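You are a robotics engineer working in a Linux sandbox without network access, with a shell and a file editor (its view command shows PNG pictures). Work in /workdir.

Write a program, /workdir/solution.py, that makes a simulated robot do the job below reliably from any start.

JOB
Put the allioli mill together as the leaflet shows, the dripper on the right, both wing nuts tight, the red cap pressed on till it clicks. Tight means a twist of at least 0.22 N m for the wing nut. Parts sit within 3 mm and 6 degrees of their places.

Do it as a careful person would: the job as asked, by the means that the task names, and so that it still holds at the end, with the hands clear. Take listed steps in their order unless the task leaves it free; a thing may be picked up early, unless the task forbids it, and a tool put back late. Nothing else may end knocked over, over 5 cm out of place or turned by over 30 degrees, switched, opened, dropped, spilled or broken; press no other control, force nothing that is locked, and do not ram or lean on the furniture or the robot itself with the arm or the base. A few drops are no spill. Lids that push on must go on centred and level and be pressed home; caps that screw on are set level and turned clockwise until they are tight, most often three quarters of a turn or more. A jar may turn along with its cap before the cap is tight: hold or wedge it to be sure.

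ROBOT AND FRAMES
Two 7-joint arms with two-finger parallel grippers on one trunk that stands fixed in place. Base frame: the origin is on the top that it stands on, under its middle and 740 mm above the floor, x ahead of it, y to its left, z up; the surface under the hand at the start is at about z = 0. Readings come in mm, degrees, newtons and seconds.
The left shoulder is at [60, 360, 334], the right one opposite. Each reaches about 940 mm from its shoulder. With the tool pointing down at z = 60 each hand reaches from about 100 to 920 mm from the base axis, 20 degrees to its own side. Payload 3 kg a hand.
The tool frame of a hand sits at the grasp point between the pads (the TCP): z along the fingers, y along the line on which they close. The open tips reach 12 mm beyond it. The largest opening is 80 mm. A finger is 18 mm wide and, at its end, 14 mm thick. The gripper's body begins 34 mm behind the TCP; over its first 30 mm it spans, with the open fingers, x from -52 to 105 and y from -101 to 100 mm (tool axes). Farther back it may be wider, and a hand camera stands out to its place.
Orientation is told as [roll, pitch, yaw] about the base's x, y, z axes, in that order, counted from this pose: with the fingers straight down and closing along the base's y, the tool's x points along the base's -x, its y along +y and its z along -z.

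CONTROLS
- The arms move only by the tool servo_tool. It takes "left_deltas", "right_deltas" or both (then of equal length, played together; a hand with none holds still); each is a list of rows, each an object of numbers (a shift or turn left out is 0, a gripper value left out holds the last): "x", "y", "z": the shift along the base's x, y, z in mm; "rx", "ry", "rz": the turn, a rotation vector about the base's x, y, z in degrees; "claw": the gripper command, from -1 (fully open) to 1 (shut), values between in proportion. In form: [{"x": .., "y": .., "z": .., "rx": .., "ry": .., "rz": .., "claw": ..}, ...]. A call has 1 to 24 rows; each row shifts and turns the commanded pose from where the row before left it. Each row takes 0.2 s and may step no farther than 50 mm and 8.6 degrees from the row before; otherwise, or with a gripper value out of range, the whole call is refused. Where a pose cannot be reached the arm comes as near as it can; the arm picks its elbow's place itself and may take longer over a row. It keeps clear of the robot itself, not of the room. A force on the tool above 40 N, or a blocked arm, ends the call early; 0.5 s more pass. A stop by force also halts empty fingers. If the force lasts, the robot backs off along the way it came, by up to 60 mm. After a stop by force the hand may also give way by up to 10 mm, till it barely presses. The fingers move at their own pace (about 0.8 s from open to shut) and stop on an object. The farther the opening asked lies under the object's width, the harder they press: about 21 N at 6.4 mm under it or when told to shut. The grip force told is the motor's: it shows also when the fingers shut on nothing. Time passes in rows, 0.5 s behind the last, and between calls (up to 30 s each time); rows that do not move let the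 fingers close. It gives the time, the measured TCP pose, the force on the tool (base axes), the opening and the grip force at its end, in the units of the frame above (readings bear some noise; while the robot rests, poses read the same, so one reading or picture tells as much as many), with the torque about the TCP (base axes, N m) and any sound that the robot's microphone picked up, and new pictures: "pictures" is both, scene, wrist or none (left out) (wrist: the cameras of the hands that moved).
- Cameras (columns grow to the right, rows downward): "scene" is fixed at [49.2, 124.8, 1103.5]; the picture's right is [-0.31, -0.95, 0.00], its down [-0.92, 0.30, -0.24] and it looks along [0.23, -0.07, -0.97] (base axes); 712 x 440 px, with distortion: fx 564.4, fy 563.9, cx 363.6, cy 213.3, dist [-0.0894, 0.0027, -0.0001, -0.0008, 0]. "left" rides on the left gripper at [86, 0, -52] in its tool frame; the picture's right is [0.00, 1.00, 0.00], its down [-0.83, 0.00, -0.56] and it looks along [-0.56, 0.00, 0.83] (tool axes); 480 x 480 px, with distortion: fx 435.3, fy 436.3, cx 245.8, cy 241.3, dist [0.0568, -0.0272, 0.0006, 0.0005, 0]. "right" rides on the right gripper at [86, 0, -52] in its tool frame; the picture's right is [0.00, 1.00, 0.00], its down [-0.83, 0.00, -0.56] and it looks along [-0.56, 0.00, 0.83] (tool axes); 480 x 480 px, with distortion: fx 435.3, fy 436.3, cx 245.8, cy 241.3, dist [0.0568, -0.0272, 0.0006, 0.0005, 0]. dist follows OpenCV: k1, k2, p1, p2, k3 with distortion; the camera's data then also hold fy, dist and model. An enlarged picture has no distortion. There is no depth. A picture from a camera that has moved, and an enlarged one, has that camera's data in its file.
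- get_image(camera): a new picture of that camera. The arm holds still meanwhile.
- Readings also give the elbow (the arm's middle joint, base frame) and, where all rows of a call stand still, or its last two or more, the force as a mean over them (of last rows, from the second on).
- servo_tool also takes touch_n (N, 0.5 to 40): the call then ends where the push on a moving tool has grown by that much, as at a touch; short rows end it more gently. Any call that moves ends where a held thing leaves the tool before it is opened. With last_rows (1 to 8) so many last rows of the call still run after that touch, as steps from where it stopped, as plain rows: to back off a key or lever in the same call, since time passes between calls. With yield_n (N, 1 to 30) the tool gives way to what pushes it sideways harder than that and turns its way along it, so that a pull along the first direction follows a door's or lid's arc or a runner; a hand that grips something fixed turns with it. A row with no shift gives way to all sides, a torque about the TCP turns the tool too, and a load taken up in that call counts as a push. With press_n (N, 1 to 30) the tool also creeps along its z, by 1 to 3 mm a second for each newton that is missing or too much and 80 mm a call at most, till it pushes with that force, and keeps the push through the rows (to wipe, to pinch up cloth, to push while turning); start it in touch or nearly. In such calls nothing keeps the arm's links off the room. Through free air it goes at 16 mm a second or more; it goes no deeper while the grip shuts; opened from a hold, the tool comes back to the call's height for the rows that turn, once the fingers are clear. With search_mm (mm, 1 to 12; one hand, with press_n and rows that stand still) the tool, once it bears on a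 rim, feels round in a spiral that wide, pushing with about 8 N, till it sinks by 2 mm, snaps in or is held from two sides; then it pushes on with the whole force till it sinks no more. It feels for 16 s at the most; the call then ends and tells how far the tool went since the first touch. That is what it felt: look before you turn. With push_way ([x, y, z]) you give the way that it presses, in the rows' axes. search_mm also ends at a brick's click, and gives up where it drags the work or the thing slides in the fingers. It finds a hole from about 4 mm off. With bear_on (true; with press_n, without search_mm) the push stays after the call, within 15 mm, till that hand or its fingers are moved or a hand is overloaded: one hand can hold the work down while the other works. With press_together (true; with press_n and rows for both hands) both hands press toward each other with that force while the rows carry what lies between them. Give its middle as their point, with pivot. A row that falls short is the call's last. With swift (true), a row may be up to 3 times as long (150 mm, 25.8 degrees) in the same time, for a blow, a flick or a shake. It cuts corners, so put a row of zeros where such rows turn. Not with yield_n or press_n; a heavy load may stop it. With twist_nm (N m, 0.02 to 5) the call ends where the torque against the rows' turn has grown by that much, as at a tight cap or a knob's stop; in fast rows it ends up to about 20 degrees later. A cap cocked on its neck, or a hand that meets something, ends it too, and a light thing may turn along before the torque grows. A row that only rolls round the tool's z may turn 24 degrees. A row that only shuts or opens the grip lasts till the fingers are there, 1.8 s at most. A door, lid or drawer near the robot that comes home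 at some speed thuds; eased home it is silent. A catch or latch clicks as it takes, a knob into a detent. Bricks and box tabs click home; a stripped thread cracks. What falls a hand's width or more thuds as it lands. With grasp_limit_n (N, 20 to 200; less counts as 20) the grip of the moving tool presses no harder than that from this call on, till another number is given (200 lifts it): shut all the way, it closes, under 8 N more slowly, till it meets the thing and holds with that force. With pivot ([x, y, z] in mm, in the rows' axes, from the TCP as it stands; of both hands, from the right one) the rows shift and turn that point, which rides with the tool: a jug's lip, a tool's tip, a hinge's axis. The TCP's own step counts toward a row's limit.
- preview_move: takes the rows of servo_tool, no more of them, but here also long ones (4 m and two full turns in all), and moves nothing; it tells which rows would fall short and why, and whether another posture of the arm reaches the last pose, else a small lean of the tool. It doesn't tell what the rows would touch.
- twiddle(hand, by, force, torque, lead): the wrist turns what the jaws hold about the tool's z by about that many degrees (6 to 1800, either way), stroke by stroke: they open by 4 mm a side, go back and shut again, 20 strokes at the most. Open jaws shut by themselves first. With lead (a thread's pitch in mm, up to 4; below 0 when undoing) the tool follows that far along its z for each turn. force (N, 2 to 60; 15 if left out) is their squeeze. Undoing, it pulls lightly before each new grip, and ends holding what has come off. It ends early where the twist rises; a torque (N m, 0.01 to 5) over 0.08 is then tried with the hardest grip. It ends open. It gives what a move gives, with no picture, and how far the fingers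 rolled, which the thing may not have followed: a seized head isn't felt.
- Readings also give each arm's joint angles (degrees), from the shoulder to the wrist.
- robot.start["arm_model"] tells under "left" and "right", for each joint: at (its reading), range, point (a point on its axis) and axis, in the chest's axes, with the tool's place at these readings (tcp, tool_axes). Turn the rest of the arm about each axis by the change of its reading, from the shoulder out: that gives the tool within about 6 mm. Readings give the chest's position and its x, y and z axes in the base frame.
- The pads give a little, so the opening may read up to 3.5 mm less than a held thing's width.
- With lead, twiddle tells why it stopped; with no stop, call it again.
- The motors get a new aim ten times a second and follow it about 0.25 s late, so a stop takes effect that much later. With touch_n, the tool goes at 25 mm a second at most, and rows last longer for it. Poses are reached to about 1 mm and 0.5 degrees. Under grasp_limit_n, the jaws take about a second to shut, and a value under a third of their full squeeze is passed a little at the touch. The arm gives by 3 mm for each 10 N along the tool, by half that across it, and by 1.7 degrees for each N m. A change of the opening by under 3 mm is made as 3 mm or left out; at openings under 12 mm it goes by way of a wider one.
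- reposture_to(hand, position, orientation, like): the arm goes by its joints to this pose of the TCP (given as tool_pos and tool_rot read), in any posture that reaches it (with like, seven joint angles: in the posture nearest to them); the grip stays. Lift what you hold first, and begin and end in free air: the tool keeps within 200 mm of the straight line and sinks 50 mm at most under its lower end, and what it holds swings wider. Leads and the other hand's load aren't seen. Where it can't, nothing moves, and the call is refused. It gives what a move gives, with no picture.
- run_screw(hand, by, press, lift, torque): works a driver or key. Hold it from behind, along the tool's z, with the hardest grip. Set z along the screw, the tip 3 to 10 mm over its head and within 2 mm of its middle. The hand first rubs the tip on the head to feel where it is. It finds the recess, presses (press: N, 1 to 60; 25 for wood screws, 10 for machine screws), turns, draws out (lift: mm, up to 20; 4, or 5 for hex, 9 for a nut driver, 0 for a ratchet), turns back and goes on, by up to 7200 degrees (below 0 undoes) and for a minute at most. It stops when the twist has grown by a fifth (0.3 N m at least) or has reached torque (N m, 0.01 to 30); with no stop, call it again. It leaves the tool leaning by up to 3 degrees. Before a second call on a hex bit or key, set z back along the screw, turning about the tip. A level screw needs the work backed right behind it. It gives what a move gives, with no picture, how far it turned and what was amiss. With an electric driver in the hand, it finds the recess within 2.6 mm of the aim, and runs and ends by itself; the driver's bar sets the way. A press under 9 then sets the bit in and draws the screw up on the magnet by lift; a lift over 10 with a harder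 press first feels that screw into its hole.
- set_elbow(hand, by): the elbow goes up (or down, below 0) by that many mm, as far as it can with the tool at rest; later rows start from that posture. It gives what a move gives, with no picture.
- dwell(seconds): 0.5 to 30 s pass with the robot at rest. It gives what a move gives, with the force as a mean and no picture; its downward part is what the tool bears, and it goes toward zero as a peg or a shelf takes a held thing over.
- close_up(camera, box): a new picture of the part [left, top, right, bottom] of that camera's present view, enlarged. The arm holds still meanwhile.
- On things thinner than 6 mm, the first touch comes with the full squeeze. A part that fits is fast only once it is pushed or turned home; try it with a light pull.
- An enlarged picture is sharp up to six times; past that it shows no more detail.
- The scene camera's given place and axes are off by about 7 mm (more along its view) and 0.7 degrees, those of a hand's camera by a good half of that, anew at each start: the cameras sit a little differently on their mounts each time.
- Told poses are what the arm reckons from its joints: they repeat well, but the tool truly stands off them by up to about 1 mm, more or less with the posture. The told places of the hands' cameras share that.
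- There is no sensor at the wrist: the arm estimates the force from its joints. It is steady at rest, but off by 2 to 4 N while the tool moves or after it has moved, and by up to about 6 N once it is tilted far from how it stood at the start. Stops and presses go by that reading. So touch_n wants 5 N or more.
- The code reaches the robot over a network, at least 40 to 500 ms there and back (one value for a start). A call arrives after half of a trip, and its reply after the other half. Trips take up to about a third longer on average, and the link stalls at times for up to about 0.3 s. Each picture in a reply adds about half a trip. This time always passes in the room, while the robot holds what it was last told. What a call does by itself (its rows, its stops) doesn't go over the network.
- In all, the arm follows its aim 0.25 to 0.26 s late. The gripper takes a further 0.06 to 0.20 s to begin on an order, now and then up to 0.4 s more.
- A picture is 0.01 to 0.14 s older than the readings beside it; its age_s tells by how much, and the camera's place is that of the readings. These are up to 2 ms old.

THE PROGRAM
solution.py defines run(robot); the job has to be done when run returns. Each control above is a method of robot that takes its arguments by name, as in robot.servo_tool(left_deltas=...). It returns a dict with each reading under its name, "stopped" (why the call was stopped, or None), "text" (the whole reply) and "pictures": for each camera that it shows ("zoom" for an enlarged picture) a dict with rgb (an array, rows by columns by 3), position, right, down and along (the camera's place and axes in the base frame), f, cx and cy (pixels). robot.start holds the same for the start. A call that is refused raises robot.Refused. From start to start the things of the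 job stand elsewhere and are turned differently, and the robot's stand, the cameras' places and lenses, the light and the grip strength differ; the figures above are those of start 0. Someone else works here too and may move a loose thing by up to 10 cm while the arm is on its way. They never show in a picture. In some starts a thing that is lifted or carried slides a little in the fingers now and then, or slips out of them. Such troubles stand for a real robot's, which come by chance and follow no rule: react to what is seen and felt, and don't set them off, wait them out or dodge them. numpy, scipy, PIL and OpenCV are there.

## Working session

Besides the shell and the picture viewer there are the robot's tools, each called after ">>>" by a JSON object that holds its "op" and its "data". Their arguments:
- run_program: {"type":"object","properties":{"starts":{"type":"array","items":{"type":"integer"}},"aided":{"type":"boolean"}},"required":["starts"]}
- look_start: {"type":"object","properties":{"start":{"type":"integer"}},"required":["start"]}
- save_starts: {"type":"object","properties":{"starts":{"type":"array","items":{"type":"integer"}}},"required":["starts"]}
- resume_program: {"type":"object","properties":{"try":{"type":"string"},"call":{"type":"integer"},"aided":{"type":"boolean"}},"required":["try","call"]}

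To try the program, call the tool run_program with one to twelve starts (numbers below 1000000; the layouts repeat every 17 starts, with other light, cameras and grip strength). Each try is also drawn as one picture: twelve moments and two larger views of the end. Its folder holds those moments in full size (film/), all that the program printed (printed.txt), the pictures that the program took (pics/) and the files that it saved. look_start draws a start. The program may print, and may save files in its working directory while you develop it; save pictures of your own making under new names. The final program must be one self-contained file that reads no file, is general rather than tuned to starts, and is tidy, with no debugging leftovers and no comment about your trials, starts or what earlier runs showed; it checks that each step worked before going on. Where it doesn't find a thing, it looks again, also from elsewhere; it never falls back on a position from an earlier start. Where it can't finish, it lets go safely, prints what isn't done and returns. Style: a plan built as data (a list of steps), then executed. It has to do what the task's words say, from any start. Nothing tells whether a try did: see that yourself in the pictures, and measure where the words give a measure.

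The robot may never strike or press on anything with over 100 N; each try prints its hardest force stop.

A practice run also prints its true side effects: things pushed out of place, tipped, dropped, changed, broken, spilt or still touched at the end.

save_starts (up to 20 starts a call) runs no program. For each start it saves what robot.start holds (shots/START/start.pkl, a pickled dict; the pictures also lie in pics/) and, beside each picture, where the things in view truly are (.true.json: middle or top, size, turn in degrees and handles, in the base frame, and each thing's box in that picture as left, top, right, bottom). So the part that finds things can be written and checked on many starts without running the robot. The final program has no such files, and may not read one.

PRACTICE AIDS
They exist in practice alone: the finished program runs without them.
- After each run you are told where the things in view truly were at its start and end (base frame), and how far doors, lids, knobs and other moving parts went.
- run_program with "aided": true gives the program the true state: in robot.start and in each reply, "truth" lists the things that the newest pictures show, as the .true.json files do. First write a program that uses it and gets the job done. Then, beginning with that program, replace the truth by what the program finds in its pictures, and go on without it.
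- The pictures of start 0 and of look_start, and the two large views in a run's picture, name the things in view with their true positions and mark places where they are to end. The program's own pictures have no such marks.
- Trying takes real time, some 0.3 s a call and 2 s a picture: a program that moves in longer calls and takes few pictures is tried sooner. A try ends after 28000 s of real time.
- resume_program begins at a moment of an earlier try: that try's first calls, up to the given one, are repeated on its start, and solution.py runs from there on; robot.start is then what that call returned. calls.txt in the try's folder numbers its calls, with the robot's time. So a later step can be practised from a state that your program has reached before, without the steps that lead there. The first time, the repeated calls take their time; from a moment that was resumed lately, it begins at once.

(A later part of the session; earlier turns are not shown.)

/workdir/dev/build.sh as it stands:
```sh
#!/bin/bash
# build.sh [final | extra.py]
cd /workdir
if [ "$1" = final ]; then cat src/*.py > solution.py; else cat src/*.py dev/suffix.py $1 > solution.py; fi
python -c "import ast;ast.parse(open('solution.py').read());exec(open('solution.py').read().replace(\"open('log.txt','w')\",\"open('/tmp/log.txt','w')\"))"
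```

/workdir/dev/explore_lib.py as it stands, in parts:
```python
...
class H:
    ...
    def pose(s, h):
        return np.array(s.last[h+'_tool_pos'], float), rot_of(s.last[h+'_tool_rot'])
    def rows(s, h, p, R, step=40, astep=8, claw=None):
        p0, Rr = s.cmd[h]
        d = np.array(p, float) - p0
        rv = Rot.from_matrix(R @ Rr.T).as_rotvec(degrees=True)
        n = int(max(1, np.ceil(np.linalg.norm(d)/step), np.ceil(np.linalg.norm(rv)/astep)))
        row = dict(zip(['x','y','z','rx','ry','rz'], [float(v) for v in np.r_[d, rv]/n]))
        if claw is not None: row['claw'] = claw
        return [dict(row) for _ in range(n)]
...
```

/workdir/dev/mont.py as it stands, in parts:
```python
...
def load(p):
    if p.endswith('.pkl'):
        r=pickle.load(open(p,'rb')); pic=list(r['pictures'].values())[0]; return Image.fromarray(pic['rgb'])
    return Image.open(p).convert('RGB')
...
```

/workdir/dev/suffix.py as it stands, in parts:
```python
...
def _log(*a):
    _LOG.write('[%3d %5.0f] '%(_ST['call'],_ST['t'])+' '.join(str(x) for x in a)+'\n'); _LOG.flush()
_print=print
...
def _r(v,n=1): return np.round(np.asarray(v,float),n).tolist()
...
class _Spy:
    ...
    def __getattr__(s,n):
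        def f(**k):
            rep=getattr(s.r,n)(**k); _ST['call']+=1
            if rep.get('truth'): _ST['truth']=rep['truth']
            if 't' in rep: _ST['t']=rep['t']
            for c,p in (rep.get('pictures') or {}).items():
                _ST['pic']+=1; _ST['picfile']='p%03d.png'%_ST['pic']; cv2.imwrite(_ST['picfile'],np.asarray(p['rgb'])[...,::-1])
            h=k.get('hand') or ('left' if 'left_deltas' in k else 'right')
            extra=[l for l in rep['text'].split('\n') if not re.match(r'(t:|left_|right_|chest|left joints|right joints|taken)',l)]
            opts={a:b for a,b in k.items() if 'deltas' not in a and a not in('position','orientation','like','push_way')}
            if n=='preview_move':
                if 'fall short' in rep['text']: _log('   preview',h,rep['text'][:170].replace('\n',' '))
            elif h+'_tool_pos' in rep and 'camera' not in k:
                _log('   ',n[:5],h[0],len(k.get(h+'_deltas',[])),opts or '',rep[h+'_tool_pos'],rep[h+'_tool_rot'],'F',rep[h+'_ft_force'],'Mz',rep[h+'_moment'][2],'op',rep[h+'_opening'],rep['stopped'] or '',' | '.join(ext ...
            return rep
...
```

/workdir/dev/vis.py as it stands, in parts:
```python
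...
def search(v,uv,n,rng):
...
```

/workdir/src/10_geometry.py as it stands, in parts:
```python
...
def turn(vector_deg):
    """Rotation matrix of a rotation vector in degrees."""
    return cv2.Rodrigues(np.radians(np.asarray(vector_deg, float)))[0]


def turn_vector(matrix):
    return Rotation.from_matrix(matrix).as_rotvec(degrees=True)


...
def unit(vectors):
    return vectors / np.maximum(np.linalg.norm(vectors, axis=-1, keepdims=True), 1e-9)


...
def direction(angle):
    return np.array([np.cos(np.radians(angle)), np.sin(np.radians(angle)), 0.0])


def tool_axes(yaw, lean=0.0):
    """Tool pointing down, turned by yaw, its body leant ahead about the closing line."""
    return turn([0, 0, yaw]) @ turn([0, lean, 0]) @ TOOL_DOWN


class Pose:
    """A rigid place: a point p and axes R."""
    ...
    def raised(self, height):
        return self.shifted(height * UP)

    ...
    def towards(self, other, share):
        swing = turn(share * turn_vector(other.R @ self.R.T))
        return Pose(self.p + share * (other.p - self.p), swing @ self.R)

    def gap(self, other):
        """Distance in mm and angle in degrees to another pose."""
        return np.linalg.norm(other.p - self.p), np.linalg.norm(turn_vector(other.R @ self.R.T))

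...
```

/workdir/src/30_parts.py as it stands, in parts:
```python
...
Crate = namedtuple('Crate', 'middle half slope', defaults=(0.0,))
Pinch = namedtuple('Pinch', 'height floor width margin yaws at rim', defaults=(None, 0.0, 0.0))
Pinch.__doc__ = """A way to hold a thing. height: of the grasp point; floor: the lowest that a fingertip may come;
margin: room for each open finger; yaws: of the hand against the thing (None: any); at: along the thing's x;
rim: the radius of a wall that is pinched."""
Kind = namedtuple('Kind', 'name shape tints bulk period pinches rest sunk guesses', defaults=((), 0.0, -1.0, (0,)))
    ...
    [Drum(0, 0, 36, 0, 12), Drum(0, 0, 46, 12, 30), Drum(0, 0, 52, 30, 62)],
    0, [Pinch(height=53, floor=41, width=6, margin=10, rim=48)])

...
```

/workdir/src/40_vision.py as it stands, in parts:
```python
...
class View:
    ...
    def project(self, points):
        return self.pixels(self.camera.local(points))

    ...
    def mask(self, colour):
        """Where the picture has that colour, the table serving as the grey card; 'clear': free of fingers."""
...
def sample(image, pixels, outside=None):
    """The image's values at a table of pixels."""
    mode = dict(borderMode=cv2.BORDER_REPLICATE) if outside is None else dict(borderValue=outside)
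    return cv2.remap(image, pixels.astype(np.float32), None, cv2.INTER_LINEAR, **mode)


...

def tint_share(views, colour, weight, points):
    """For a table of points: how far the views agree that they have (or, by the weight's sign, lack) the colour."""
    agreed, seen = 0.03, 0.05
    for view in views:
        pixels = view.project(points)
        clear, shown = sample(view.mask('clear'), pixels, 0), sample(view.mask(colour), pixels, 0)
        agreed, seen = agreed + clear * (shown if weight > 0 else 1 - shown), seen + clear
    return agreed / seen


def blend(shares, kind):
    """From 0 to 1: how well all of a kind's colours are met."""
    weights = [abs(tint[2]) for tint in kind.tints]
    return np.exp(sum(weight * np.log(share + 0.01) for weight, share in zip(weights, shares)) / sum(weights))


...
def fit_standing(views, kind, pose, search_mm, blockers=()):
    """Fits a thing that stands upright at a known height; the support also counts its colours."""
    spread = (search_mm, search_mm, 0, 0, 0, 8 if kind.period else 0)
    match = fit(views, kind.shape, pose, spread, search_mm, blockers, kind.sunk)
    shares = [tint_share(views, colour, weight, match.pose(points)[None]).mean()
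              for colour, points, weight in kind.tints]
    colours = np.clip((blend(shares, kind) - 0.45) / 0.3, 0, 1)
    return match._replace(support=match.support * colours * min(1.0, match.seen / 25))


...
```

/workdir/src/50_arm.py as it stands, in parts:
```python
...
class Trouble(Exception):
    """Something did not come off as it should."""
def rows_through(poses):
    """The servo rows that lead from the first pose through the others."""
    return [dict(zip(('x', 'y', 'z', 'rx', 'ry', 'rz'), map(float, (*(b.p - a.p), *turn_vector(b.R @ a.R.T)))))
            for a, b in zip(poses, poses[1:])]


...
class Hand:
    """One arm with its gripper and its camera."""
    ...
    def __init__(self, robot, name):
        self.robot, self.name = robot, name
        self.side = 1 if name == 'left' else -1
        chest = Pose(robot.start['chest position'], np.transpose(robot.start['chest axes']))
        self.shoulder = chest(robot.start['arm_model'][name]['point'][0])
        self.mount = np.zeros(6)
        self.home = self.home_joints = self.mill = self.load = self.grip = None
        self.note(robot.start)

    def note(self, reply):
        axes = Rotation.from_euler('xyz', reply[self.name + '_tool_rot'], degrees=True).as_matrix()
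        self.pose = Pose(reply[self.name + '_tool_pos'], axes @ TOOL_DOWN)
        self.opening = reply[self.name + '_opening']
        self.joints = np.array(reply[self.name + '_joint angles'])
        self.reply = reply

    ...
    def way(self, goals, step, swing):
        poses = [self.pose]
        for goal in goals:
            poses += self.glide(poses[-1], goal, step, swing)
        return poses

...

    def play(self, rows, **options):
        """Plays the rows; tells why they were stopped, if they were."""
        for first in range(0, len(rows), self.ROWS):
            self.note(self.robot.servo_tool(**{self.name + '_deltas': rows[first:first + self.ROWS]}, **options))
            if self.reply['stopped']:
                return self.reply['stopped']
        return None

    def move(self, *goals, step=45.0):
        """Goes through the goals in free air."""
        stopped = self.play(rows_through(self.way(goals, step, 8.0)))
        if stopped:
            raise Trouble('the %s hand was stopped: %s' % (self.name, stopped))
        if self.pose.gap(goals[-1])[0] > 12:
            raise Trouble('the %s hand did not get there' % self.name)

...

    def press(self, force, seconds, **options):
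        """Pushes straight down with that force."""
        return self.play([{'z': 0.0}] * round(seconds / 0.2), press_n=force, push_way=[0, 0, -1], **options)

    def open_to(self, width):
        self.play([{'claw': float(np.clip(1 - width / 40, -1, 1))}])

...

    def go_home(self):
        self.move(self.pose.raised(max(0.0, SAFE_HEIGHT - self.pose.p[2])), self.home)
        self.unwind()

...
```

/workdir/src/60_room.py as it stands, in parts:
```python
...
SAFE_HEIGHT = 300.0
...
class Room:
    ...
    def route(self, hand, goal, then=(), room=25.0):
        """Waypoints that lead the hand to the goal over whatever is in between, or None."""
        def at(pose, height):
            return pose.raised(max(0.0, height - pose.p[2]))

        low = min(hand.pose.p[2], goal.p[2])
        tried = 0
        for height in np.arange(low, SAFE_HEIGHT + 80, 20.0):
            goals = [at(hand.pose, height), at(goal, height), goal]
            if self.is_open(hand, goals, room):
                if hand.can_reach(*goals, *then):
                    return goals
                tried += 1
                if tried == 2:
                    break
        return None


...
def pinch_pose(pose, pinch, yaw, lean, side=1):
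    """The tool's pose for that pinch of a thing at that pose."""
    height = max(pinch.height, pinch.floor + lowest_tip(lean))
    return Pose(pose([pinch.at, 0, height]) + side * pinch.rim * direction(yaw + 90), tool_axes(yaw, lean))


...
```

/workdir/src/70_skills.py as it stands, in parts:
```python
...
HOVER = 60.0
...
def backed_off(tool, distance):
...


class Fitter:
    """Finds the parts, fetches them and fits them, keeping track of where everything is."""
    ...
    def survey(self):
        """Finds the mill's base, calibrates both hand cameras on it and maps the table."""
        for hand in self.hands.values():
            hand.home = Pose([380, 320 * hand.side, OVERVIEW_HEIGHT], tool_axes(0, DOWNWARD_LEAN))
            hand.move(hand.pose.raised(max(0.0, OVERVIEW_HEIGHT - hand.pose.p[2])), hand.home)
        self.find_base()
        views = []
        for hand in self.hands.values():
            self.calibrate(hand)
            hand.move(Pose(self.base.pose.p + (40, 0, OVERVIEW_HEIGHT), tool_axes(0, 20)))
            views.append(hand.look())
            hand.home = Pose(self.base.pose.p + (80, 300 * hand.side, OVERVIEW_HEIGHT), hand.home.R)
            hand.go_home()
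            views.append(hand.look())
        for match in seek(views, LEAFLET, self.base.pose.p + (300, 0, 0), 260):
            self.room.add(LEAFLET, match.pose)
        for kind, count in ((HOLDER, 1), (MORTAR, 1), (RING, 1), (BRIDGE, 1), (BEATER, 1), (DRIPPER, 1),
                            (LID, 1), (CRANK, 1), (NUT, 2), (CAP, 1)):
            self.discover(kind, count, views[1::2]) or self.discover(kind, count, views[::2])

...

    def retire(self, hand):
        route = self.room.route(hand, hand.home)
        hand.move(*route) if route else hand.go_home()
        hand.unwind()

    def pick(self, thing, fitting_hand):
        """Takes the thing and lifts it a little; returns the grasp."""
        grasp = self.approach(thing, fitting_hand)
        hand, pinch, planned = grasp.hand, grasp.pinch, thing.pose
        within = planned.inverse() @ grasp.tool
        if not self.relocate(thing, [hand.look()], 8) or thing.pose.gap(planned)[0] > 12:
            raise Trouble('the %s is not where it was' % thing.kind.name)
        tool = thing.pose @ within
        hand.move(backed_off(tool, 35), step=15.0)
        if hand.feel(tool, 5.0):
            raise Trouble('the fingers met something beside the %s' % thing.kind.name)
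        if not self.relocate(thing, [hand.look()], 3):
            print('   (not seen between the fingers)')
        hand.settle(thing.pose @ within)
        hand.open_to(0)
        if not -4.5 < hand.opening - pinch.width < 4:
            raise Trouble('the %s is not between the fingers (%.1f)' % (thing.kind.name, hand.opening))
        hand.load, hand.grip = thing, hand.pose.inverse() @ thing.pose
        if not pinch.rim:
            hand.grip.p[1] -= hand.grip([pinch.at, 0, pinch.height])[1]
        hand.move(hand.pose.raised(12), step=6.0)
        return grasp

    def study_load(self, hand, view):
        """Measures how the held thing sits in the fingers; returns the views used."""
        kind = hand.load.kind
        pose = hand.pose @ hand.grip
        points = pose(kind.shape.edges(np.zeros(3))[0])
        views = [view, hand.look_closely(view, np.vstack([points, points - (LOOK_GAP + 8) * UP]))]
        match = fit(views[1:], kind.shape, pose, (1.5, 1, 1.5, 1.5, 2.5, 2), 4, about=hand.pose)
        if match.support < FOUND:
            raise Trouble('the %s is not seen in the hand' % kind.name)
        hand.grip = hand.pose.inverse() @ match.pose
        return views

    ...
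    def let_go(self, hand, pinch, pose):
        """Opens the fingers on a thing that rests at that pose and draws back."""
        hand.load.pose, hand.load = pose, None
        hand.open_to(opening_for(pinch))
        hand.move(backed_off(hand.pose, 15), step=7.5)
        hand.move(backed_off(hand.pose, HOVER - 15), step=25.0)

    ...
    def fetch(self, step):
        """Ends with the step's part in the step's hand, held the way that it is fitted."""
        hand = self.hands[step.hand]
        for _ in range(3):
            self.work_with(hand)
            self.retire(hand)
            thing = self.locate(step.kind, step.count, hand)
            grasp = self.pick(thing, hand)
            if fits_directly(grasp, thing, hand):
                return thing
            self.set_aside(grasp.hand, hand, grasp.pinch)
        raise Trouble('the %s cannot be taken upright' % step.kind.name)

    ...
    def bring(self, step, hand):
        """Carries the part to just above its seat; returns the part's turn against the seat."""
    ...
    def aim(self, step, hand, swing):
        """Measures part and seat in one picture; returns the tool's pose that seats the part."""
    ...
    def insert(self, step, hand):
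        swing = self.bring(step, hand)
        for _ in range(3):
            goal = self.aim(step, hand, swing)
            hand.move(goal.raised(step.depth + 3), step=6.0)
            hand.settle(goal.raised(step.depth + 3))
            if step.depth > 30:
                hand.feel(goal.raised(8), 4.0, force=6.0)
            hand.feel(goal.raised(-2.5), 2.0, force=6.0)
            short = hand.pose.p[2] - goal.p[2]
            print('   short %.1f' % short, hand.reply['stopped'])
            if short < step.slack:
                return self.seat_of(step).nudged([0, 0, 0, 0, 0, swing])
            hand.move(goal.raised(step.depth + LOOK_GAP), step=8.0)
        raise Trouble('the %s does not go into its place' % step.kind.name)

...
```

View /workdir/runs/010_start3/film.png

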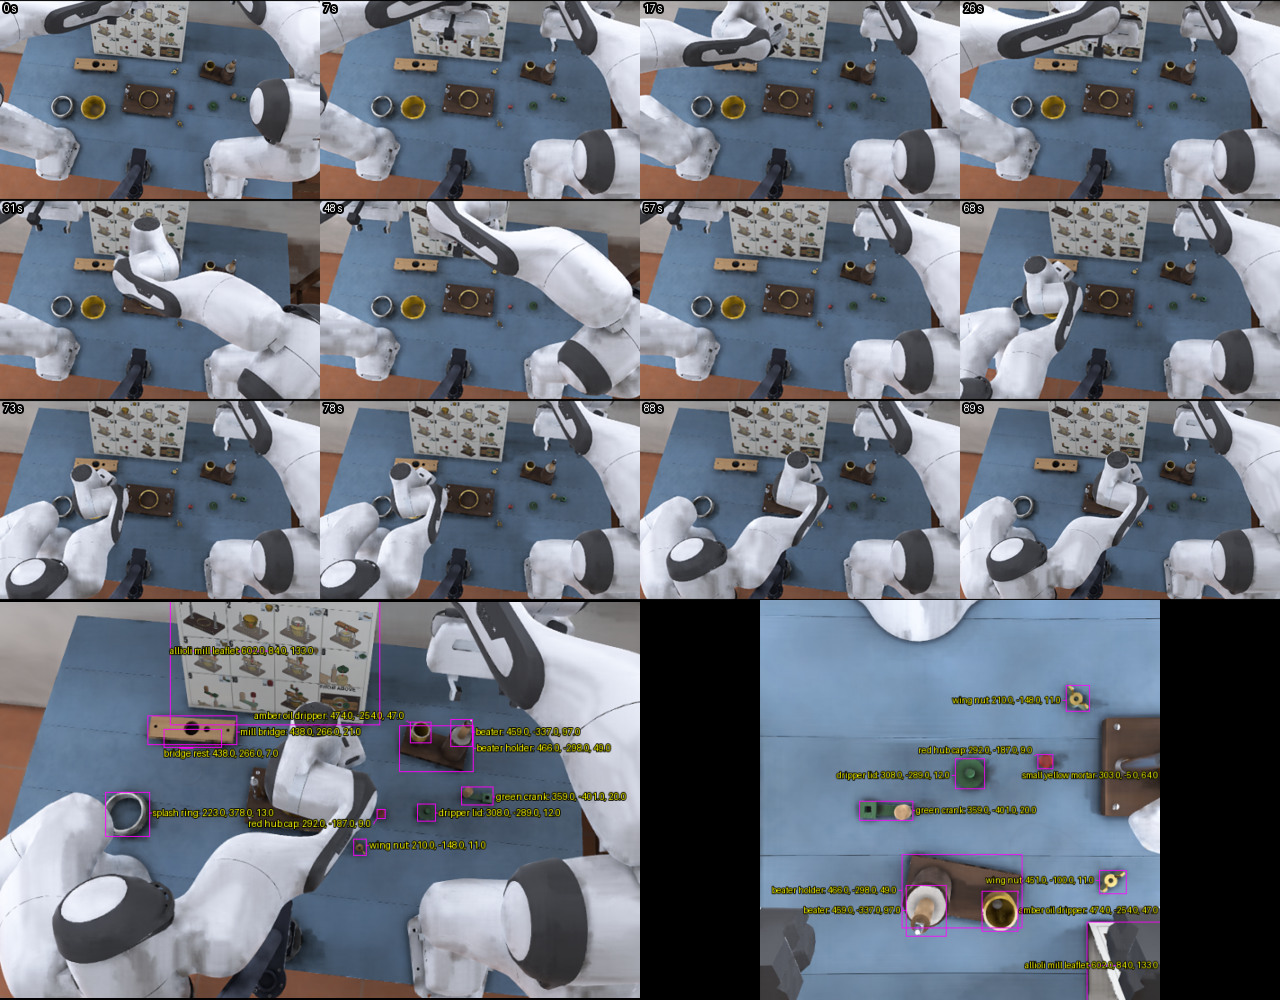

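```bash
cd /workdir && cat > /tmp/x.py <<'E'
def run(robot):
    pass
E
cat > /tmp/x.py <<'E'
_S0=_pk.load(open('/workdir/shots/3/start.pkl','rb')) if _os.path.exists('/workdir/shots/3/start.pkl') else None
def run(robot):
    st=robot.start
    _print([k for k in st.keys()])
    if 'arm_model' not in st: st['arm_model']={'left':{'point':[[60,360,0]]}}
    h=Hand(robot,'left')
    _print(h.joints, st['left_elbow'])
    def pv(name,goals):
        poses=h.way(goals,22,15)
        if len(poses)>25: poses=h.way(goals,35,15)
        t=robot.preview_move(left_deltas=rows_through(poses))['text']
        m=re.search(r'row (\d+)',t)
        _print(name,len(poses),t[:200], m and _r(poses[int(m.group(1))].p,0))
    for z in (140,180,220,260,300):
        a=h.pose.raised(z-h.pose.p[2])
        for yaw in (-90,-150):
            g=Pose([348,0,z],tool_axes(yaw))
            pv('z%d yaw%d'%(z,yaw),[a,g,Pose([348,0,70],g.R)])
E
dev/build.sh /tmp/x.py
```

```text
(no output)
```

>>> {"op": "resume_program", "data": {"try": "010_start3", "call": 47}}

```text
start 3: the program ran to its end; ended at 79 s after 10 calls; force stops 0; side effects: am mortar is still touched; picture: runs/011_start3/film.png
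truly, at the start (base frame, mm): small yellow mortar middle [226.0, 226.0, 31.0], turned -80.0 degrees; splash ring middle [223.0, 378.0, 13.0], turned -79.0 degrees; mill bridge middle [438.0, 266.0, 21.0], turned -87.0 degrees; amber oil dripper middle [474.0, -254.0, 47.0], turned -100.0 degrees; dripper lid middle [308.0, -289.0, 12.0], turned -97.0 degrees; beater middle [459.0, -337.0, 97.0], turned -100.0 degrees; green crank middle [359.0, -401.0, 20.0], turned -93.0 degrees; wing nut middle [210.0, -148.0, 11.0], turned -139.0 degrees; wing nut middle [451.0, -100.0, 11.0], turned -48.0 degrees; red hub cap middle [292.0, -187.0, 9.0], turned -71.0 degrees; allioli mill leaflet middle [602.0, 84.0, 133.0], turned -89.0 degrees; beater holder middle [466.0, -298.0, 49.0], turned -100.0 degrees; bridge rest middle [438.0, 266.0, 7.0], turned -87.0 degrees
truly, at the end (base frame, mm): small yellow mortar middle [231.0, 225.0, 36.0], turned -82.0 degrees; splash ring middle [223.0, 378.0, 13.0], turned -79.0 degrees; mill bridge middle [438.0, 266.0, 21.0], turned -87.0 degrees; amber oil dripper middle [474.0, -254.0, 47.0], turned -100.0 degrees; dripper lid middle [308.0, -289.0, 12.0], turned -97.0 degrees; beater middle [459.0, -337.0, 97.0], turned -100.0 degrees; green crank middle [359.0, -401.0, 20.0], turned -93.0 degrees; wing nut middle [210.0, -148.0, 11.0], turned -139.0 degrees; wing nut middle [451.0, -100.0, 11.0], turned -48.0 degrees; red hub cap middle [292.0, -187.0, 9.0], turned -71.0 degrees; bridge rest middle [438.0, 266.0, 7.0], turned -87.0 degrees; allioli mill leaflet middle [602.0, 84.0, 133.0], turned -89.0 degrees; beater holder middle [466.0, -298.0, 49.0], turned -100.0 degrees
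['stopped', 'text', 't', 'left_tool_pos', 'left_tool_rot', 'left_ft_force', 'left_moment', 'left_opening', 'left_grasp_force', 'left_joint angles', 'left_elbow', 'right_tool_pos', 'right_tool_rot', 'right_ft_force', 'right_moment', 'right_opening', 'right_grasp_force', 'right_joint angles', 'right_elbow', "left joints allow a turn about the tool's z of", 'chest position', 'chest axes', 'pictures', 'arm_model']
[ -31.   -50.8  100.1  170.5   91.8   50.3 -138. ] [-116.2, 160.0, 521.8]
z140 yaw-90 19 left hand would fall short: row 9 (row 9: the arm would meet the robot's body; short by 19.0 mm and 3.0 degrees; another posture of the arm reaches the last pose) [308.0, 102.0, 140.0]
z140 yaw-150 19 left hand would fall short: row 9 (row 9: the arm would meet the robot's body; short by 16.0 mm and 2.0 degrees; another posture of the arm reaches the last pose) [308.0, 102.0, 140.0]
z180 yaw-90 23 left hand would fall short: row 11 (row 11: the arm would meet the robot's body; short by 10.0 mm and 1.0 degrees; another posture of the arm reaches the last pose) [308.0, 102.0, 180.0]
z180 yaw-150 23 left hand would fall short: row 12 (row 12: the arm would meet the robot's body; short by 11.0 mm and 2.0 degrees; another posture of the arm reaches the last pose) [316.0, 81.0, 180.0]
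z220 yaw-90 18 left hand would fall short: row 9 (row 9: the arm would meet the robot's body; short by 20.0 mm and 3.0 degrees; another posture of the arm reaches the last pose) [314.0, 87.0, 220.0]
z220 yaw-150 18 every row is in reach None
z260 yaw-90 20 left hand would fall short: row 10 (row 10: the arm would meet the robot's body; short by 10.0 mm and 1.0 degrees; another posture of the arm reaches the last pose) [314.0, 87.0, 260.0]
z260 yaw-150 20 every row is in reach None
z300 yaw-90 22 every row is in reach None
z300 yaw-150 22 every row is in reach None
```

```bash
cd /workdir && cat > /tmp/x.py <<'E'
def run(robot):
    h=Hand(robot,'right')
    h.move(Pose([300,-40,300],tool_axes(90)))
    _print(h.joints,h.reply['right_elbow'])
    h.note(robot.set_elbow(hand='right',by=300)); _print(h.joints,h.reply['right_elbow'],h.pose.p)
    h.move(Pose([300,-40,230],tool_axes(90)))
    cmd=h.pose.p.copy(); R0=h.pose.R
    def do(tag,d,n=1,**k):
        nonlocal cmd
        h.play([dict(x=d[0]/n,y=d[1]/n,z=d[2]/n)]*n,**k); cmd=cmd+d
        _log(tag,d,'err',_r(h.pose.p-cmd),_r(turn_vector(h.pose.R@R0.T)),h.reply['right_ft_force'])
    for i in range(3): do('zero',(0,0,0))
    for i in range(6): do('down',(0,0,-3))
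    for i in range(6): do('x+',(0.3,0,0))
    for i in range(6): do('x-',(-0.3,0,0))
    for i in range(6): do('y+',(0,0.3,0))
    for i in range(6): do('y-',(0,-0.3,0))
    for i in range(4):
        do('up',(0,0,15),2); do('down',(0,0,-12),2); do('downT',(0,0,-3),2,touch_n=6)
    for i in range(3):
        do('upx',(1,0,15),2); do('down',(0,0,-12),2); do('downT',(0,0,-3),2,touch_n=6)
    for i in range(3):
        do('upy',(0,1,15),2); do('down',(0,0,-12),2); do('downT',(0,0,-3),2,touch_n=6)
E
dev/build.sh /tmp/x.py
```

```text
(no output)
```

>>> {"op": "run_program", "data": {"starts": [3], "aided": true}}

```text
start 3: the program ran to its end; ended at 70 s after 66 calls; force stops 0; side effects: none; picture: runs/012_start3/film.png
truly, at the start (base frame, mm): small yellow mortar middle [226.0, 226.0, 31.0], turned -80.0 degrees; splash ring middle [223.0, 378.0, 13.0], turned -79.0 degrees; mill bridge middle [438.0, 266.0, 21.0], turned -87.0 degrees; amber oil dripper middle [474.0, -254.0, 47.0], turned -100.0 degrees; dripper lid middle [308.0, -289.0, 12.0], turned -97.0 degrees; beater middle [459.0, -337.0, 97.0], turned -100.0 degrees; green crank middle [359.0, -401.0, 20.0], turned -93.0 degrees; wing nut middle [210.0, -148.0, 11.0], turned -139.0 degrees; wing nut middle [451.0, -100.0, 11.0], turned -48.0 degrees; red hub cap middle [292.0, -187.0, 9.0], turned -71.0 degrees; allioli mill leaflet middle [602.0, 84.0, 133.0], turned -89.0 degrees; beater holder middle [466.0, -298.0, 49.0], turned -100.0 degrees; bridge rest middle [438.0, 266.0, 7.0], turned -87.0 degrees
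truly, at the end (base frame, mm): small yellow mortar middle [226.0, 226.0, 31.0], turned -80.0 degrees; splash ring middle [223.0, 378.0, 13.0], turned -79.0 degrees; mill bridge middle [438.0, 266.0, 21.0], turned -87.0 degrees; amber oil dripper middle [474.0, -254.0, 47.0], turned -100.0 degrees; beater middle [459.0, -337.0, 97.0], turned -100.0 degrees; allioli mill leaflet middle [602.0, 84.0, 133.0], turned -89.0 degrees; beater holder middle [466.0, -298.0, 49.0], turned -100.0 degrees; bridge rest middle [438.0, 266.0, 7.0], turned -87.0 degrees
[ 34.5 -25.   18.1 148.1   8.8  56.1 -43.8] [-5.8, -374.1, 654.0]
[ 34.5 -25.   18.1 148.1   8.9  56.1 -43.7] [-5.8, -374.1, 654.0] [299.5 -40.5 300.4]
```

```bash
cd /workdir && cut -c12- runs/012_start3/log.txt
```

```text
 zero (0, 0, 0) err [-0.1, 0.0, 0.2] [0.1, -0.1, 0.0] [-0.6, -0.2, 0.5]
 zero (0, 0, 0) err [0.0, 0.0, 0.1] [0.1, -0.1, 0.0] [-0.7, -0.1, 0.5]
 zero (0, 0, 0) err [0.0, 0.0, 0.1] [0.1, -0.1, 0.0] [-0.5, -0.1, 0.4]
 down (0, 0, -3) err [0.1, 0.1, 0.7] [0.1, -0.1, 0.0] [-0.2, 0.4, 1.1]
 down (0, 0, -3) err [0.1, 0.1, 0.6] [0.1, -0.1, 0.0] [-0.1, -0.1, 0.8]
 down (0, 0, -3) err [0.1, 0.0, 0.4] [0.1, 0.0, 0.0] [-0.2, -0.4, 0.9]
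 down (0, 0, -3) err [0.2, -0.1, 0.2] [0.1, -0.1, 0.0] [-0.3, -0.4, 1.5]
 down (0, 0, -3) err [0.1, -0.1, 0.0] [0.1, -0.1, 0.0] [-0.3, -0.5, 1.5]
 down (0, 0, -3) err [-0.1, -0.1, 0.0] [0.1, 0.0, 0.0] [-0.1, -0.2, 0.9]
 x+ (0.3, 0, 0) err [-0.4, 0.0, 0.4] [0.1, -0.1, 0.0] [0.2, 0.1, 1.0]
 x+ (0.3, 0, 0) err [0.6, 0.3, 0.2] [0.1, -0.1, 0.0] [0.7, -0.2, 0.4]
 x+ (0.3, 0, 0) err [0.2, 0.3, 0.2] [0.1, -0.1, 0.0] [0.9, -0.2, 0.7]
 x+ (0.3, 0, 0) err [-0.1, 0.3, 0.2] [0.1, -0.1, 0.0] [0.8, -0.2, 0.5]
 x+ (0.3, 0, 0) err [0.6, 0.2, 0.1] [0.1, -0.1, 0.0] [0.8, -0.7, 0.0]
 x+ (0.3, 0, 0) err [0.2, 0.1, 0.1] [0.1, -0.1, 0.0] [0.7, -0.7, 0.2]
 x- (-0.3, 0, 0) err [0.5, 0.2, 0.1] [0.1, -0.1, 0.0] [0.8, -0.7, 0.2]
 x- (-0.3, 0, 0) err [0.8, 0.2, 0.1] [0.1, -0.1, 0.0] [0.8, -0.7, 0.1]
 x- (-0.3, 0, 0) err [0.1, 0.3, 0.0] [0.1, -0.1, 0.0] [0.4, -1.1, -0.7]
 x- (-0.3, 0, 0) err [0.4, 0.3, -0.1] [0.1, -0.1, 0.0] [0.3, -0.9, -0.6]
 x- (-0.3, 0, 0) err [0.7, 0.3, 0.0] [0.1, -0.1, 0.0] [0.4, -0.9, -0.5]
 x- (-0.3, 0, 0) err [0.0, 0.1, 0.0] [0.1, -0.1, 0.0] [0.9, -1.4, -0.3]
 y+ (0, 0.3, 0) err [0.0, -0.2, 0.0] [0.1, -0.1, 0.0] [0.7, -1.3, -0.3]
 y+ (0, 0.3, 0) err [0.0, -0.5, 0.0] [0.1, -0.1, 0.0] [0.8, -1.5, -0.4]
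 y+ (0, 0.3, 0) err [-0.1, 0.3, -0.2] [0.1, -0.1, 0.0] [1.4, -1.2, 0.2]
 y+ (0, 0.3, 0) err [-0.1, -0.1, -0.1] [0.1, -0.1, 0.0] [1.4, -1.3, 0.0]
 y+ (0, 0.3, 0) err [-0.1, -0.4, -0.1] [0.1, -0.1, 0.0] [1.3, -1.1, -0.1]
 y+ (0, 0.3, 0) err [-0.2, 0.2, -0.1] [0.1, -0.1, 0.0] [1.6, -1.1, 0.0]
 y- (0, -0.3, 0) err [-0.2, 0.4, -0.1] [0.1, -0.1, 0.0] [1.8, -1.2, -0.2]
 y- (0, -0.3, 0) err [-0.1, -0.2, -0.1] [0.1, -0.1, 0.0] [1.7, -1.1, -0.5]
 y- (0, -0.3, 0) err [-0.1, 0.1, -0.1] [0.1, -0.1, 0.0] [1.8, -1.2, -0.4]
 y- (0, -0.3, 0) err [-0.1, 0.4, -0.1] [0.1, -0.1, 0.0] [1.8, -1.3, -0.4]
 y- (0, -0.3, 0) err [-0.1, 0.7, -0.1] [0.1, -0.1, 0.0] [1.8, -1.2, -0.4]
 y- (0, -0.3, 0) err [0.0, 0.1, -0.1] [0.1, -0.1, 0.0] [1.7, -0.7, -0.6]
 up (0, 0, 15) err [0.0, 0.4, 0.4] [0.2, -0.1, 0.0] [-1.5, -1.1, -0.5]
 down (0, 0, -12) err [0.1, 0.4, 0.5] [0.1, -0.1, 0.0] [-1.2, -1.2, -0.8]
 downT (0, 0, -3) err [0.1, 0.1, 0.4] [0.1, 0.0, 0.0] [-1.7, -0.2, 0.5]
 up (0, 0, 15) err [-0.2, 0.2, 0.3] [0.2, -0.1, 0.0] [-0.6, -2.3, -1.2]
 down (0, 0, -12) err [0.0, 0.1, 0.8] [0.1, -0.1, 0.0] [-2.2, -2.3, 0.9]
 downT (0, 0, -3) err [-0.1, -0.1, -0.4] [0.1, 0.0, 0.0] [-0.8, -2.3, 1.8]
 up (0, 0, 15) err [-0.3, 0.0, 0.2] [0.2, -0.1, 0.0] [-0.4, -1.1, -0.9]
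 down (0, 0, -12) err [-0.2, 0.0, 0.5] [0.1, -0.1, 0.0] [-0.5, -2.3, -0.4]
 downT (0, 0, -3) err [-0.1, 0.2, 0.6] [0.1, 0.0, 0.0] [0.7, -2.3, -0.3]
 up (0, 0, 15) err [-0.5, 0.4, 0.4] [0.1, -0.1, 0.0] [-1.3, -2.3, -0.8]
 down (0, 0, -12) err [0.7, 0.4, 0.2] [0.1, -0.1, -0.1] [-1.1, -2.1, 1.6]
 downT (0, 0, -3) err [0.4, 0.6, 0.3] [0.1, 0.0, 0.0] [-0.6, -1.9, 0.7]
 upx (1, 0, 15) err [0.2, 0.9, 0.0] [0.1, -0.1, 0.0] [-0.9, -0.3, 0.7]
 down (0, 0, -12) err [0.5, -0.1, 0.8] [0.1, -0.1, 0.0] [-1.1, -1.0, 0.6]
 downT (0, 0, -3) err [0.3, -0.3, 0.0] [0.1, 0.0, 0.0] [0.0, 0.0, -0.2]
 upx (1, 0, 15) err [-0.2, 0.1, 0.7] [0.2, -0.1, 0.0] [-1.3, -2.0, -0.8]
 down (0, 0, -12) err [0.3, 0.1, 0.7] [0.1, -0.1, 0.0] [-0.1, -0.6, -0.6]
 downT (0, 0, -3) err [0.1, 0.1, 0.3] [0.1, 0.0, 0.0] [0.5, -1.6, -1.0]
 upx (1, 0, 15) err [0.0, 0.5, 0.6] [0.1, -0.1, 0.0] [2.7, -2.1, -1.9]
 down (0, 0, -12) err [0.3, -0.2, 0.1] [0.1, -0.1, 0.0] [-0.3, -0.8, 0.1]
 downT (0, 0, -3) err [0.3, -0.1, -0.1] [0.1, 0.0, 0.0] [-0.3, -0.9, 0.0]
 upy (0, 1, 15) err [0.0, 0.2, 0.5] [0.1, -0.1, 0.0] [-1.2, -1.3, 2.0]
 down (0, 0, -12) err [0.3, 0.4, -0.1] [0.1, -0.1, 0.0] [-0.4, -1.1, 1.7]
 downT (0, 0, -3) err [0.1, 0.3, 0.2] [0.1, 0.0, 0.0] [0.1, -2.2, 1.5]
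 upy (0, 1, 15) err [-0.4, 0.2, 0.2] [0.1, -0.1, 0.0] [2.2, -1.8, 0.8]
 down (0, 0, -12) err [0.3, 0.1, 0.1] [0.1, -0.1, 0.0] [1.4, -2.7, 1.5]
 downT (0, 0, -3) err [0.1, 0.0, 0.2] [0.1, -0.1, 0.0] [0.5, -2.3, 1.7]
 upy (0, 1, 15) err [-0.2, -0.3, 0.2] [0.1, -0.1, 0.0] [0.4, -0.6, 1.0]
 down (0, 0, -12) err [0.1, 0.0, 0.2] [0.1, -0.1, 0.0] [3.0, -1.1, 0.5]
 downT (0, 0, -3) err [0.0, -0.1, 0.0] [0.1, 0.0, 0.0] [3.3, -1.8, 1.3]
```

```bash
cd /workdir && python - <<'E'
def sub(p,a,b):
    s=open(p).read(); assert a in s,(p,a); open(p,'w').write(s.replace(a,b))
def between(p,a,b,new):
    s=open(p).read(); i=s.index(a); j=s.index(b,i) if b else len(s); open(p,'w').write(s[:i]+new+s[j:])
p='src/40_vision.py'
between(p,'def tint_share','def blend','''def tint_share(views, colour, weight, points, pool=lambda table: table):
    """For a table of points: how far the views agree that they have (or, by the weight's sign, lack) the colour."""
    agreed, seen = 0.03, 0.05
    for view in views:
        pixels = view.project(points)
        clear, shown = sample(view.mask('clear'), pixels, 0), sample(view.mask(colour), pixels, 0)
        agreed, seen = agreed + pool(clear * (shown if weight > 0 else 1 - shown)), seen + pool(clear)
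    return agreed / seen


''')
sub(p,"match.pose(points)[None]).mean()","match.pose(points)[None], np.mean)")
p='src/50_arm.py'
sub(p,"""self.home = self.home_joints = self.mill = self.load = self.grip = None
        self.note(robot.start)
""","""self.home = self.mill = self.load = self.grip = None
        self.note(robot.start)
        self.aim = self.pose
""")
sub(p,"self.joints = np.array(reply[self.name + '_joint angles'])","self.elbow = np.array(reply[self.name + '_elbow'])")
sub(p,"poses = [self.pose]","poses = [self.aim]")
between(p,'    def play(','    def press(','''    def play(self, rows, goal, **options):
        """Plays rows that end at the goal; tells why they were stopped, if they were.
        The aim is where the motors are reckoned to be sent: the hand stands a little off it, by chance."""
        for first in range(0, len(rows), self.ROWS):
            self.note(self.robot.servo_tool(**{self.name + '_deltas': rows[first:first + self.ROWS]}, **options))
            if self.reply['stopped']:
                break
        miss, angle = self.pose.gap(goal)
        self.aim = goal.towards(self.pose, 1.0 if self.reply['stopped'] or miss > 2 or angle > 2 else 0.3)
        return self.reply['stopped']

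    def move(self, *goals, step=45.0):
        """Goes through the goals in free air."""
        stopped = self.play(rows_through(self.way(goals, step, 8.0)), goals[-1])
        if stopped:
            raise Trouble('the %s hand was stopped: %s' % (self.name, stopped))
        if self.pose.gap(goals[-1])[0] > 12:
            raise Trouble('the %s hand did not get there' % self.name)

    def feel(self, goal, step, force=8.0):
        """Goes slowly to the goal; tells whether it touched something first."""
        return bool(self.play(rows_through(self.way([goal], step, 3.0)), goal, touch_n=force))

    def settle(self, goal):
        """Works off what is left of the way to a near goal."""
        for _ in range(3):
            miss, angle = self.pose.gap(goal)
            if miss < 0.6 and angle < 0.5:
                break
            self.move(goal, step=10.0)

''')
sub(p,"round(seconds / 0.2), press_n","round(seconds / 0.2), self.aim, press_n")
sub(p,"-1, 1))}])","-1, 1))}], self.aim)")
between(p,'    def go_home',None,'''    def elbow_swing(self):
        """How far the elbow stands beside the plane through shoulder and hand."""
        return abs(np.cross(unit((self.pose.p - self.shoulder) * (1, 1, 0)), self.elbow - self.shoulder)[2])

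    def raise_elbow(self):
        if self.elbow_swing() > 60:
            self.note(self.robot.set_elbow(hand=self.name, by=400))
''')
p='src/30_parts.py'
sub(p,"'height floor width margin yaws at rim', defaults=(None, 0.0, 0.0))","'height floor width margin yaws at rim slant', defaults=(None, 0.0, 0.0, 0.0))")
sub(p,"rim: the radius of a wall that is pinched.","rim, slant: the radius and the outward slope of a wall that is pinched.")
sub(p,"Pinch(height=53, floor=41, width=6, margin=10, rim=48)","Pinch(height=53, floor=38, width=6.5, margin=10, rim=47.5, slant=9)")
p='src/60_room.py'
sub(p,"""    return Pose(pose([pinch.at, 0, height]) + side * pinch.rim * direction(yaw + 90), tool_axes(yaw, lean))""",
"""    return Pose(pose([pinch.at, 0, height]) + side * pinch.rim * direction(yaw + 90),
                turn(-side * pinch.slant * direction(yaw)) @ tool_axes(yaw, lean))""")
sub(p,"low = min(hand.pose.p[2], goal.p[2])","low = min(hand.aim.p[2], goal.p[2])")
sub(p,"[at(hand.pose, height), at(goal","[at(hand.aim, height), at(goal")
p='src/70_skills.py'
sub(p,"            hand.go_home()\n","            self.retire(hand)\n")
between(p,'    def retire(','    def pick(','''    def retire(self, hand):
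        """Sends the hand home."""
        if hand.aim.gap(hand.home)[0] > 5:
            rise = hand.aim.raised(max(0.0, SAFE_HEIGHT - hand.aim.p[2]))
            hand.move(*(self.room.route(hand, hand.home) or (rise, hand.home)))
        hand.raise_elbow()

    def unfold(self, hand):
        """Where the arm has had to swing its elbow aside: moves away from the shoulder and raises it again."""
        if hand.elbow_swing() > 100:
            out = hand.shoulder + 380 * unit((hand.aim.p - hand.shoulder) * (1, 1, 0))
            route = self.room.route(hand, Pose([out[0], out[1], SAFE_HEIGHT], hand.aim.R))
            if route:
                hand.move(*route, step=30.0)
                hand.raise_elbow()

''')
sub(p,"        swing = self.bring(step, hand)\n","        self.unfold(hand)\n        swing = self.bring(step, hand)\n")
sub(p,"hand.move(backed_off(hand.pose, 15), step=7.5)\n        hand.move(backed_off(hand.pose, HOVER - 15)","hand.move(backed_off(hand.aim, 15), step=7.5)\n        hand.move(backed_off(hand.aim, HOVER - 15)")
sub(p,"hand.move(hand.pose.raised(12), step=6.0)","hand.move(hand.aim.raised(12), step=6.0)")
sub(p,"(1.5, 1, 1.5, 1.5, 2.5, 2), 4, about","(1.5, 1, 1.5, 3 if kind.pinches[0].rim else 1, 2.5, 2), 4, about")
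p='dev/suffix.py'
sub(p,"'op',rep[h+'_opening'],","'op',rep[h+'_opening'],'q',[round(x) for x in rep[h+'_joint angles']] if len(k.get(h+'_deltas',[0]*9))>8 else '',")
E
cat > /tmp/x.py <<'E'
PLAN=PLAN[:4]
Fitter.screw_down=None
def _stop(self,hand,seat): raise Trouble('stop')
PLAN[3]=PLAN[3]._replace(finish=_stop)
E
dev/build.sh /tmp/x.py
cat > dev/show.sh <<'E'
#!/bin/bash
# show.sh run [from-pattern]
cd /workdir/runs/$1*; if [ -n "$2" ]; then sed -n "/$2/,\$p" log.txt; else cat log.txt; fi | sed 's/np.float32//g; s/, /,/g' | cut -c1-${W:-230}
E
chmod +x dev/show.sh
```

```text
(no output)
```

>>> {"op": "run_program", "data": {"starts": [3], "aided": true}}

```text
start 3: the program ran to its end; ended at 82 s after 62 calls; force stops 0; side effects: am mortar is still touched; picture: runs/013_start3/film.png
truly, at the start (base frame, mm): small yellow mortar middle [226.0, 226.0, 31.0], turned -80.0 degrees; splash ring middle [223.0, 378.0, 13.0], turned -79.0 degrees; mill bridge middle [438.0, 266.0, 21.0], turned -87.0 degrees; amber oil dripper middle [474.0, -254.0, 47.0], turned -100.0 degrees; dripper lid middle [308.0, -289.0, 12.0], turned -97.0 degrees; beater middle [459.0, -337.0, 97.0], turned -100.0 degrees; green crank middle [359.0, -401.0, 20.0], turned -93.0 degrees; wing nut middle [210.0, -148.0, 11.0], turned -139.0 degrees; wing nut middle [451.0, -100.0, 11.0], turned -48.0 degrees; red hub cap middle [292.0, -187.0, 9.0], turned -71.0 degrees; allioli mill leaflet middle [602.0, 84.0, 133.0], turned -89.0 degrees; beater holder middle [466.0, -298.0, 49.0], turned -100.0 degrees; bridge rest middle [438.0, 266.0, 7.0], turned -87.0 degrees
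truly, at the end (base frame, mm): small yellow mortar middle [229.0, 225.0, 42.0], turned -81.0 degrees; splash ring middle [223.0, 378.0, 13.0], turned -79.0 degrees; mill bridge middle [438.0, 266.0, 21.0], turned -87.0 degrees; amber oil dripper middle [474.0, -254.0, 47.0], turned -100.0 degrees; dripper lid middle [308.0, -289.0, 12.0], turned -97.0 degrees; beater middle [459.0, -337.0, 97.0], turned -100.0 degrees; green crank middle [359.0, -401.0, 20.0], turned -93.0 degrees; wing nut middle [210.0, -148.0, 11.0], turned -139.0 degrees; wing nut middle [451.0, -100.0, 11.0], turned -48.0 degrees; red hub cap middle [292.0, -187.0, 9.0], turned -71.0 degrees; allioli mill leaflet middle [602.0, 84.0, 133.0], turned -89.0 degrees; beater holder middle [466.0, -298.0, 49.0], turned -100.0 degrees
mortar
 line 1274, in run
    fitter.perform(step)
    ~~~~~~~~~~~~~~^^^^^^
  File "solution.py", line 1225, in perform
    seat = self.insert(step, hand)
  File "solution.py", line 1207, in insert
    swing = self.bring(step, hand)
  File "solution.py", line 1193, in bring
    raise Trouble('the seat of the %s is out of reach' % step.kind.name)
<run_path>.Trouble: the seat of the mortar is out of reach
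```

```bash
cd /workdir && dev/show.sh 013 '>> mortar'
```

```text
[ 32    50] >> mortar
[ 33    56]     servo l 1  [381.4,299.7,409.4] [0.1,34.2,-0.3] F [0.7,-2.9,1.6] Mz -0.38 op 79.9 q   
[ 34    56]   fit f001 MORTAR p [228.3,225.6,0.0] yaw 0.0 tilt 0.0 d [-0.1,-0.0,0.0] [0.0,0.0,0.0] sup 0.89 n 246
[ 36    61]     servo l 1  [381.4,299.7,409.5] [0.1,34.1,-0.3] F [0.8,-2.9,1.6] Mz -0.38 op 26.5 q   
[ 37    65]     servo l 18  [277.6,197.4,111.8] [-8.8,-0.1,-120.1] F [0.1,-1.4,1.1] Mz 0.0 op 26.5 q [51,-14,-17,173,-7,29,-79]  
[ 37    65]  approach ('mortar','left','pinch',0,'yaw',-120,'lean',0,'room 24.6 strain 0.47') 4.3s
[ 38    65]   fit f002 MORTAR p [227.6,225.9,0.0] yaw 0.0 tilt 0.0 d [-0.7,0.3,0.0] [0.0,0.0,0.0] sup 0.61 n 197
[ 39    66]     servo l 2  [274.0,200.2,86.8] [-8.8,-0.1,-120.0] F [-0.3,-2.4,0.3] Mz -0.14 op 26.5 q   
[ 40    69]     servo l 7 {'touch_n': 8.0} [269.0,202.7,52.6] [-9.1,0.2,-120.0] F [-1.7,-1.3,0.3] Mz -0.12 op 26.5 q   
[ 41    69]   fit f003 MORTAR p [228.4,226.4,0.0] yaw 0.0 tilt 0.0 d [0.8,0.5,0.0] [0.0,0.0,0.0] sup 0.48 n 93
[ 41    69] >>    (not seen between the fingers)
[ 42    70]     servo l 1  [269.0,202.8,52.7] [-9.0,0.2,-120.0] F [-1.6,-1.4,0.5] Mz -0.12 op 26.5 q   
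[ 43    71]     servo l 1  [269.2,201.7,52.7] [-9.0,0.2,-120.0] F [-1.9,-1.5,0.2] Mz -0.11 op 26.5 q   
[ 44    72]     servo l 1  [269.2,201.8,52.7] [-9.0,0.2,-119.9] F [-1.8,-1.5,0.2] Mz -0.12 op 26.5 q   
[ 45    73]     servo l 1  [268.5,202.4,52.9] [-9.4,-0.2,-119.9] F [-1.9,-2.5,1.6] Mz -0.04 op 7.0 q   
[ 46    75]     servo l 3  [269.3,202.0,65.1] [-9.1,-0.1,-120.0] F [0.1,-3.2,-5.8] Mz -0.09 op 7.0 q   
[ 47    75]    preview left left hand would fall short: row 1 (row 1: joint 4 at its end (1 is at the shoulder); short by 139.0 mm and 0.0 degrees; another posture of the arm reaches the last pose)
[ 48    75]    preview left left hand would fall short: row 1 (row 1: joint 4 at its end (1 is at the shoulder); short by 159.0 mm and 0.0 degrees; another posture of the arm reaches the last pose)
[ 49    75]    preview left left hand would fall short: row 1 (row 1: joint 4 at its end (1 is at the shoulder); short by 139.0 mm and 0.0 degrees; another posture of the arm reaches the last pose)
[ 50    75]    preview left left hand would fall short: row 1 (row 1: joint 4 at its end (1 is at the shoulder); short by 159.0 mm and 0.0 degrees; another posture of the arm reaches the last pose)
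[ 51    75]    preview left left hand would fall short: row 1 (row 1: joint 4 at its end (1 is at the shoulder); short by 139.0 mm and 0.0 degrees; another posture of the arm reaches the last pose)
[ 52    75]    preview left left hand would fall short: row 1 (row 1: joint 4 at its end (1 is at the shoulder); short by 159.0 mm and 0.0 degrees; another posture of the arm reaches the last pose)
[ 53    75]    preview left left hand would fall short: row 1 (row 1: joint 4 at its end (1 is at the shoulder); short by 139.0 mm and 0.0 degrees; another posture of the arm reaches the last pose)
[ 54    75]    preview left left hand would fall short: row 1 (row 1: joint 4 at its end (1 is at the shoulder); short by 159.0 mm and 0.0 degrees; another posture of the arm reaches the last pose)
[ 55    75]    preview left left hand would fall short: row 1 (row 1: joint 4 at its end (1 is at the shoulder); short by 139.0 mm and 0.0 degrees; another posture of the arm reaches the last pose)
[ 56    75]    preview left left hand would fall short: row 1 (row 1: joint 4 at its end (1 is at the shoulder); short by 159.0 mm and 0.0 degrees; another posture of the arm reaches the last pose)
[ 57    75]    preview left left hand would fall short: row 1 (row 1: joint 4 at its end (1 is at the shoulder); short by 139.0 mm and 0.0 degrees; another posture of the arm reaches the last pose)
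[ 58    75]    preview left left hand would fall short: row 1 (row 1: joint 4 at its end (1 is at the shoulder); short by 159.0 mm and 0.0 degrees; another posture of the arm reaches the last pose)
[ 59    75]    preview left left hand would fall short: row 1 (row 1: joint 4 at its end (1 is at the shoulder); short by 139.0 mm and 0.0 degrees; another posture of the arm reaches the last pose)
[ 60    75]    preview left left hand would fall short: row 1 (row 1: joint 4 at its end (1 is at the shoulder); short by 159.0 mm and 0.0 degrees; another posture of the arm reaches the last pose)
[ 61    75]    preview left left hand would fall short: row 1 (row 1: joint 4 at its end (1 is at the shoulder); short by 139.0 mm and 0.0 degrees; another posture of the arm reaches the last pose)
[ 62    75]    preview left left hand would fall short: row 1 (row 1: joint 4 at its end (1 is at the shoulder); short by 159.0 mm and 0.0 degrees; another posture of the arm reaches the last pose)
[ 62    75] Traceback (most recent call last):
  File "solution.py",line 1340,in run
    try: _run(_Spy(robot))
         ~~~~^^^^^^^^^^^^^
  File "solution.py",line 1274,in run
    fitter.perform(step)
    ~~~~~~~~~~~~~~^^^^^^
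  File "solution.py",line 1225,in perform
    seat = self.insert(step,hand)
  File "solution.py",line 1207,in insert
    swing = self.bring(step,hand)
  File "solution.py",line 1193,in bring
    raise Trouble('the seat of the %s is out of reach' % step.kind.name)
<run_path>.Trouble: the seat of the mortar is out of reach
```

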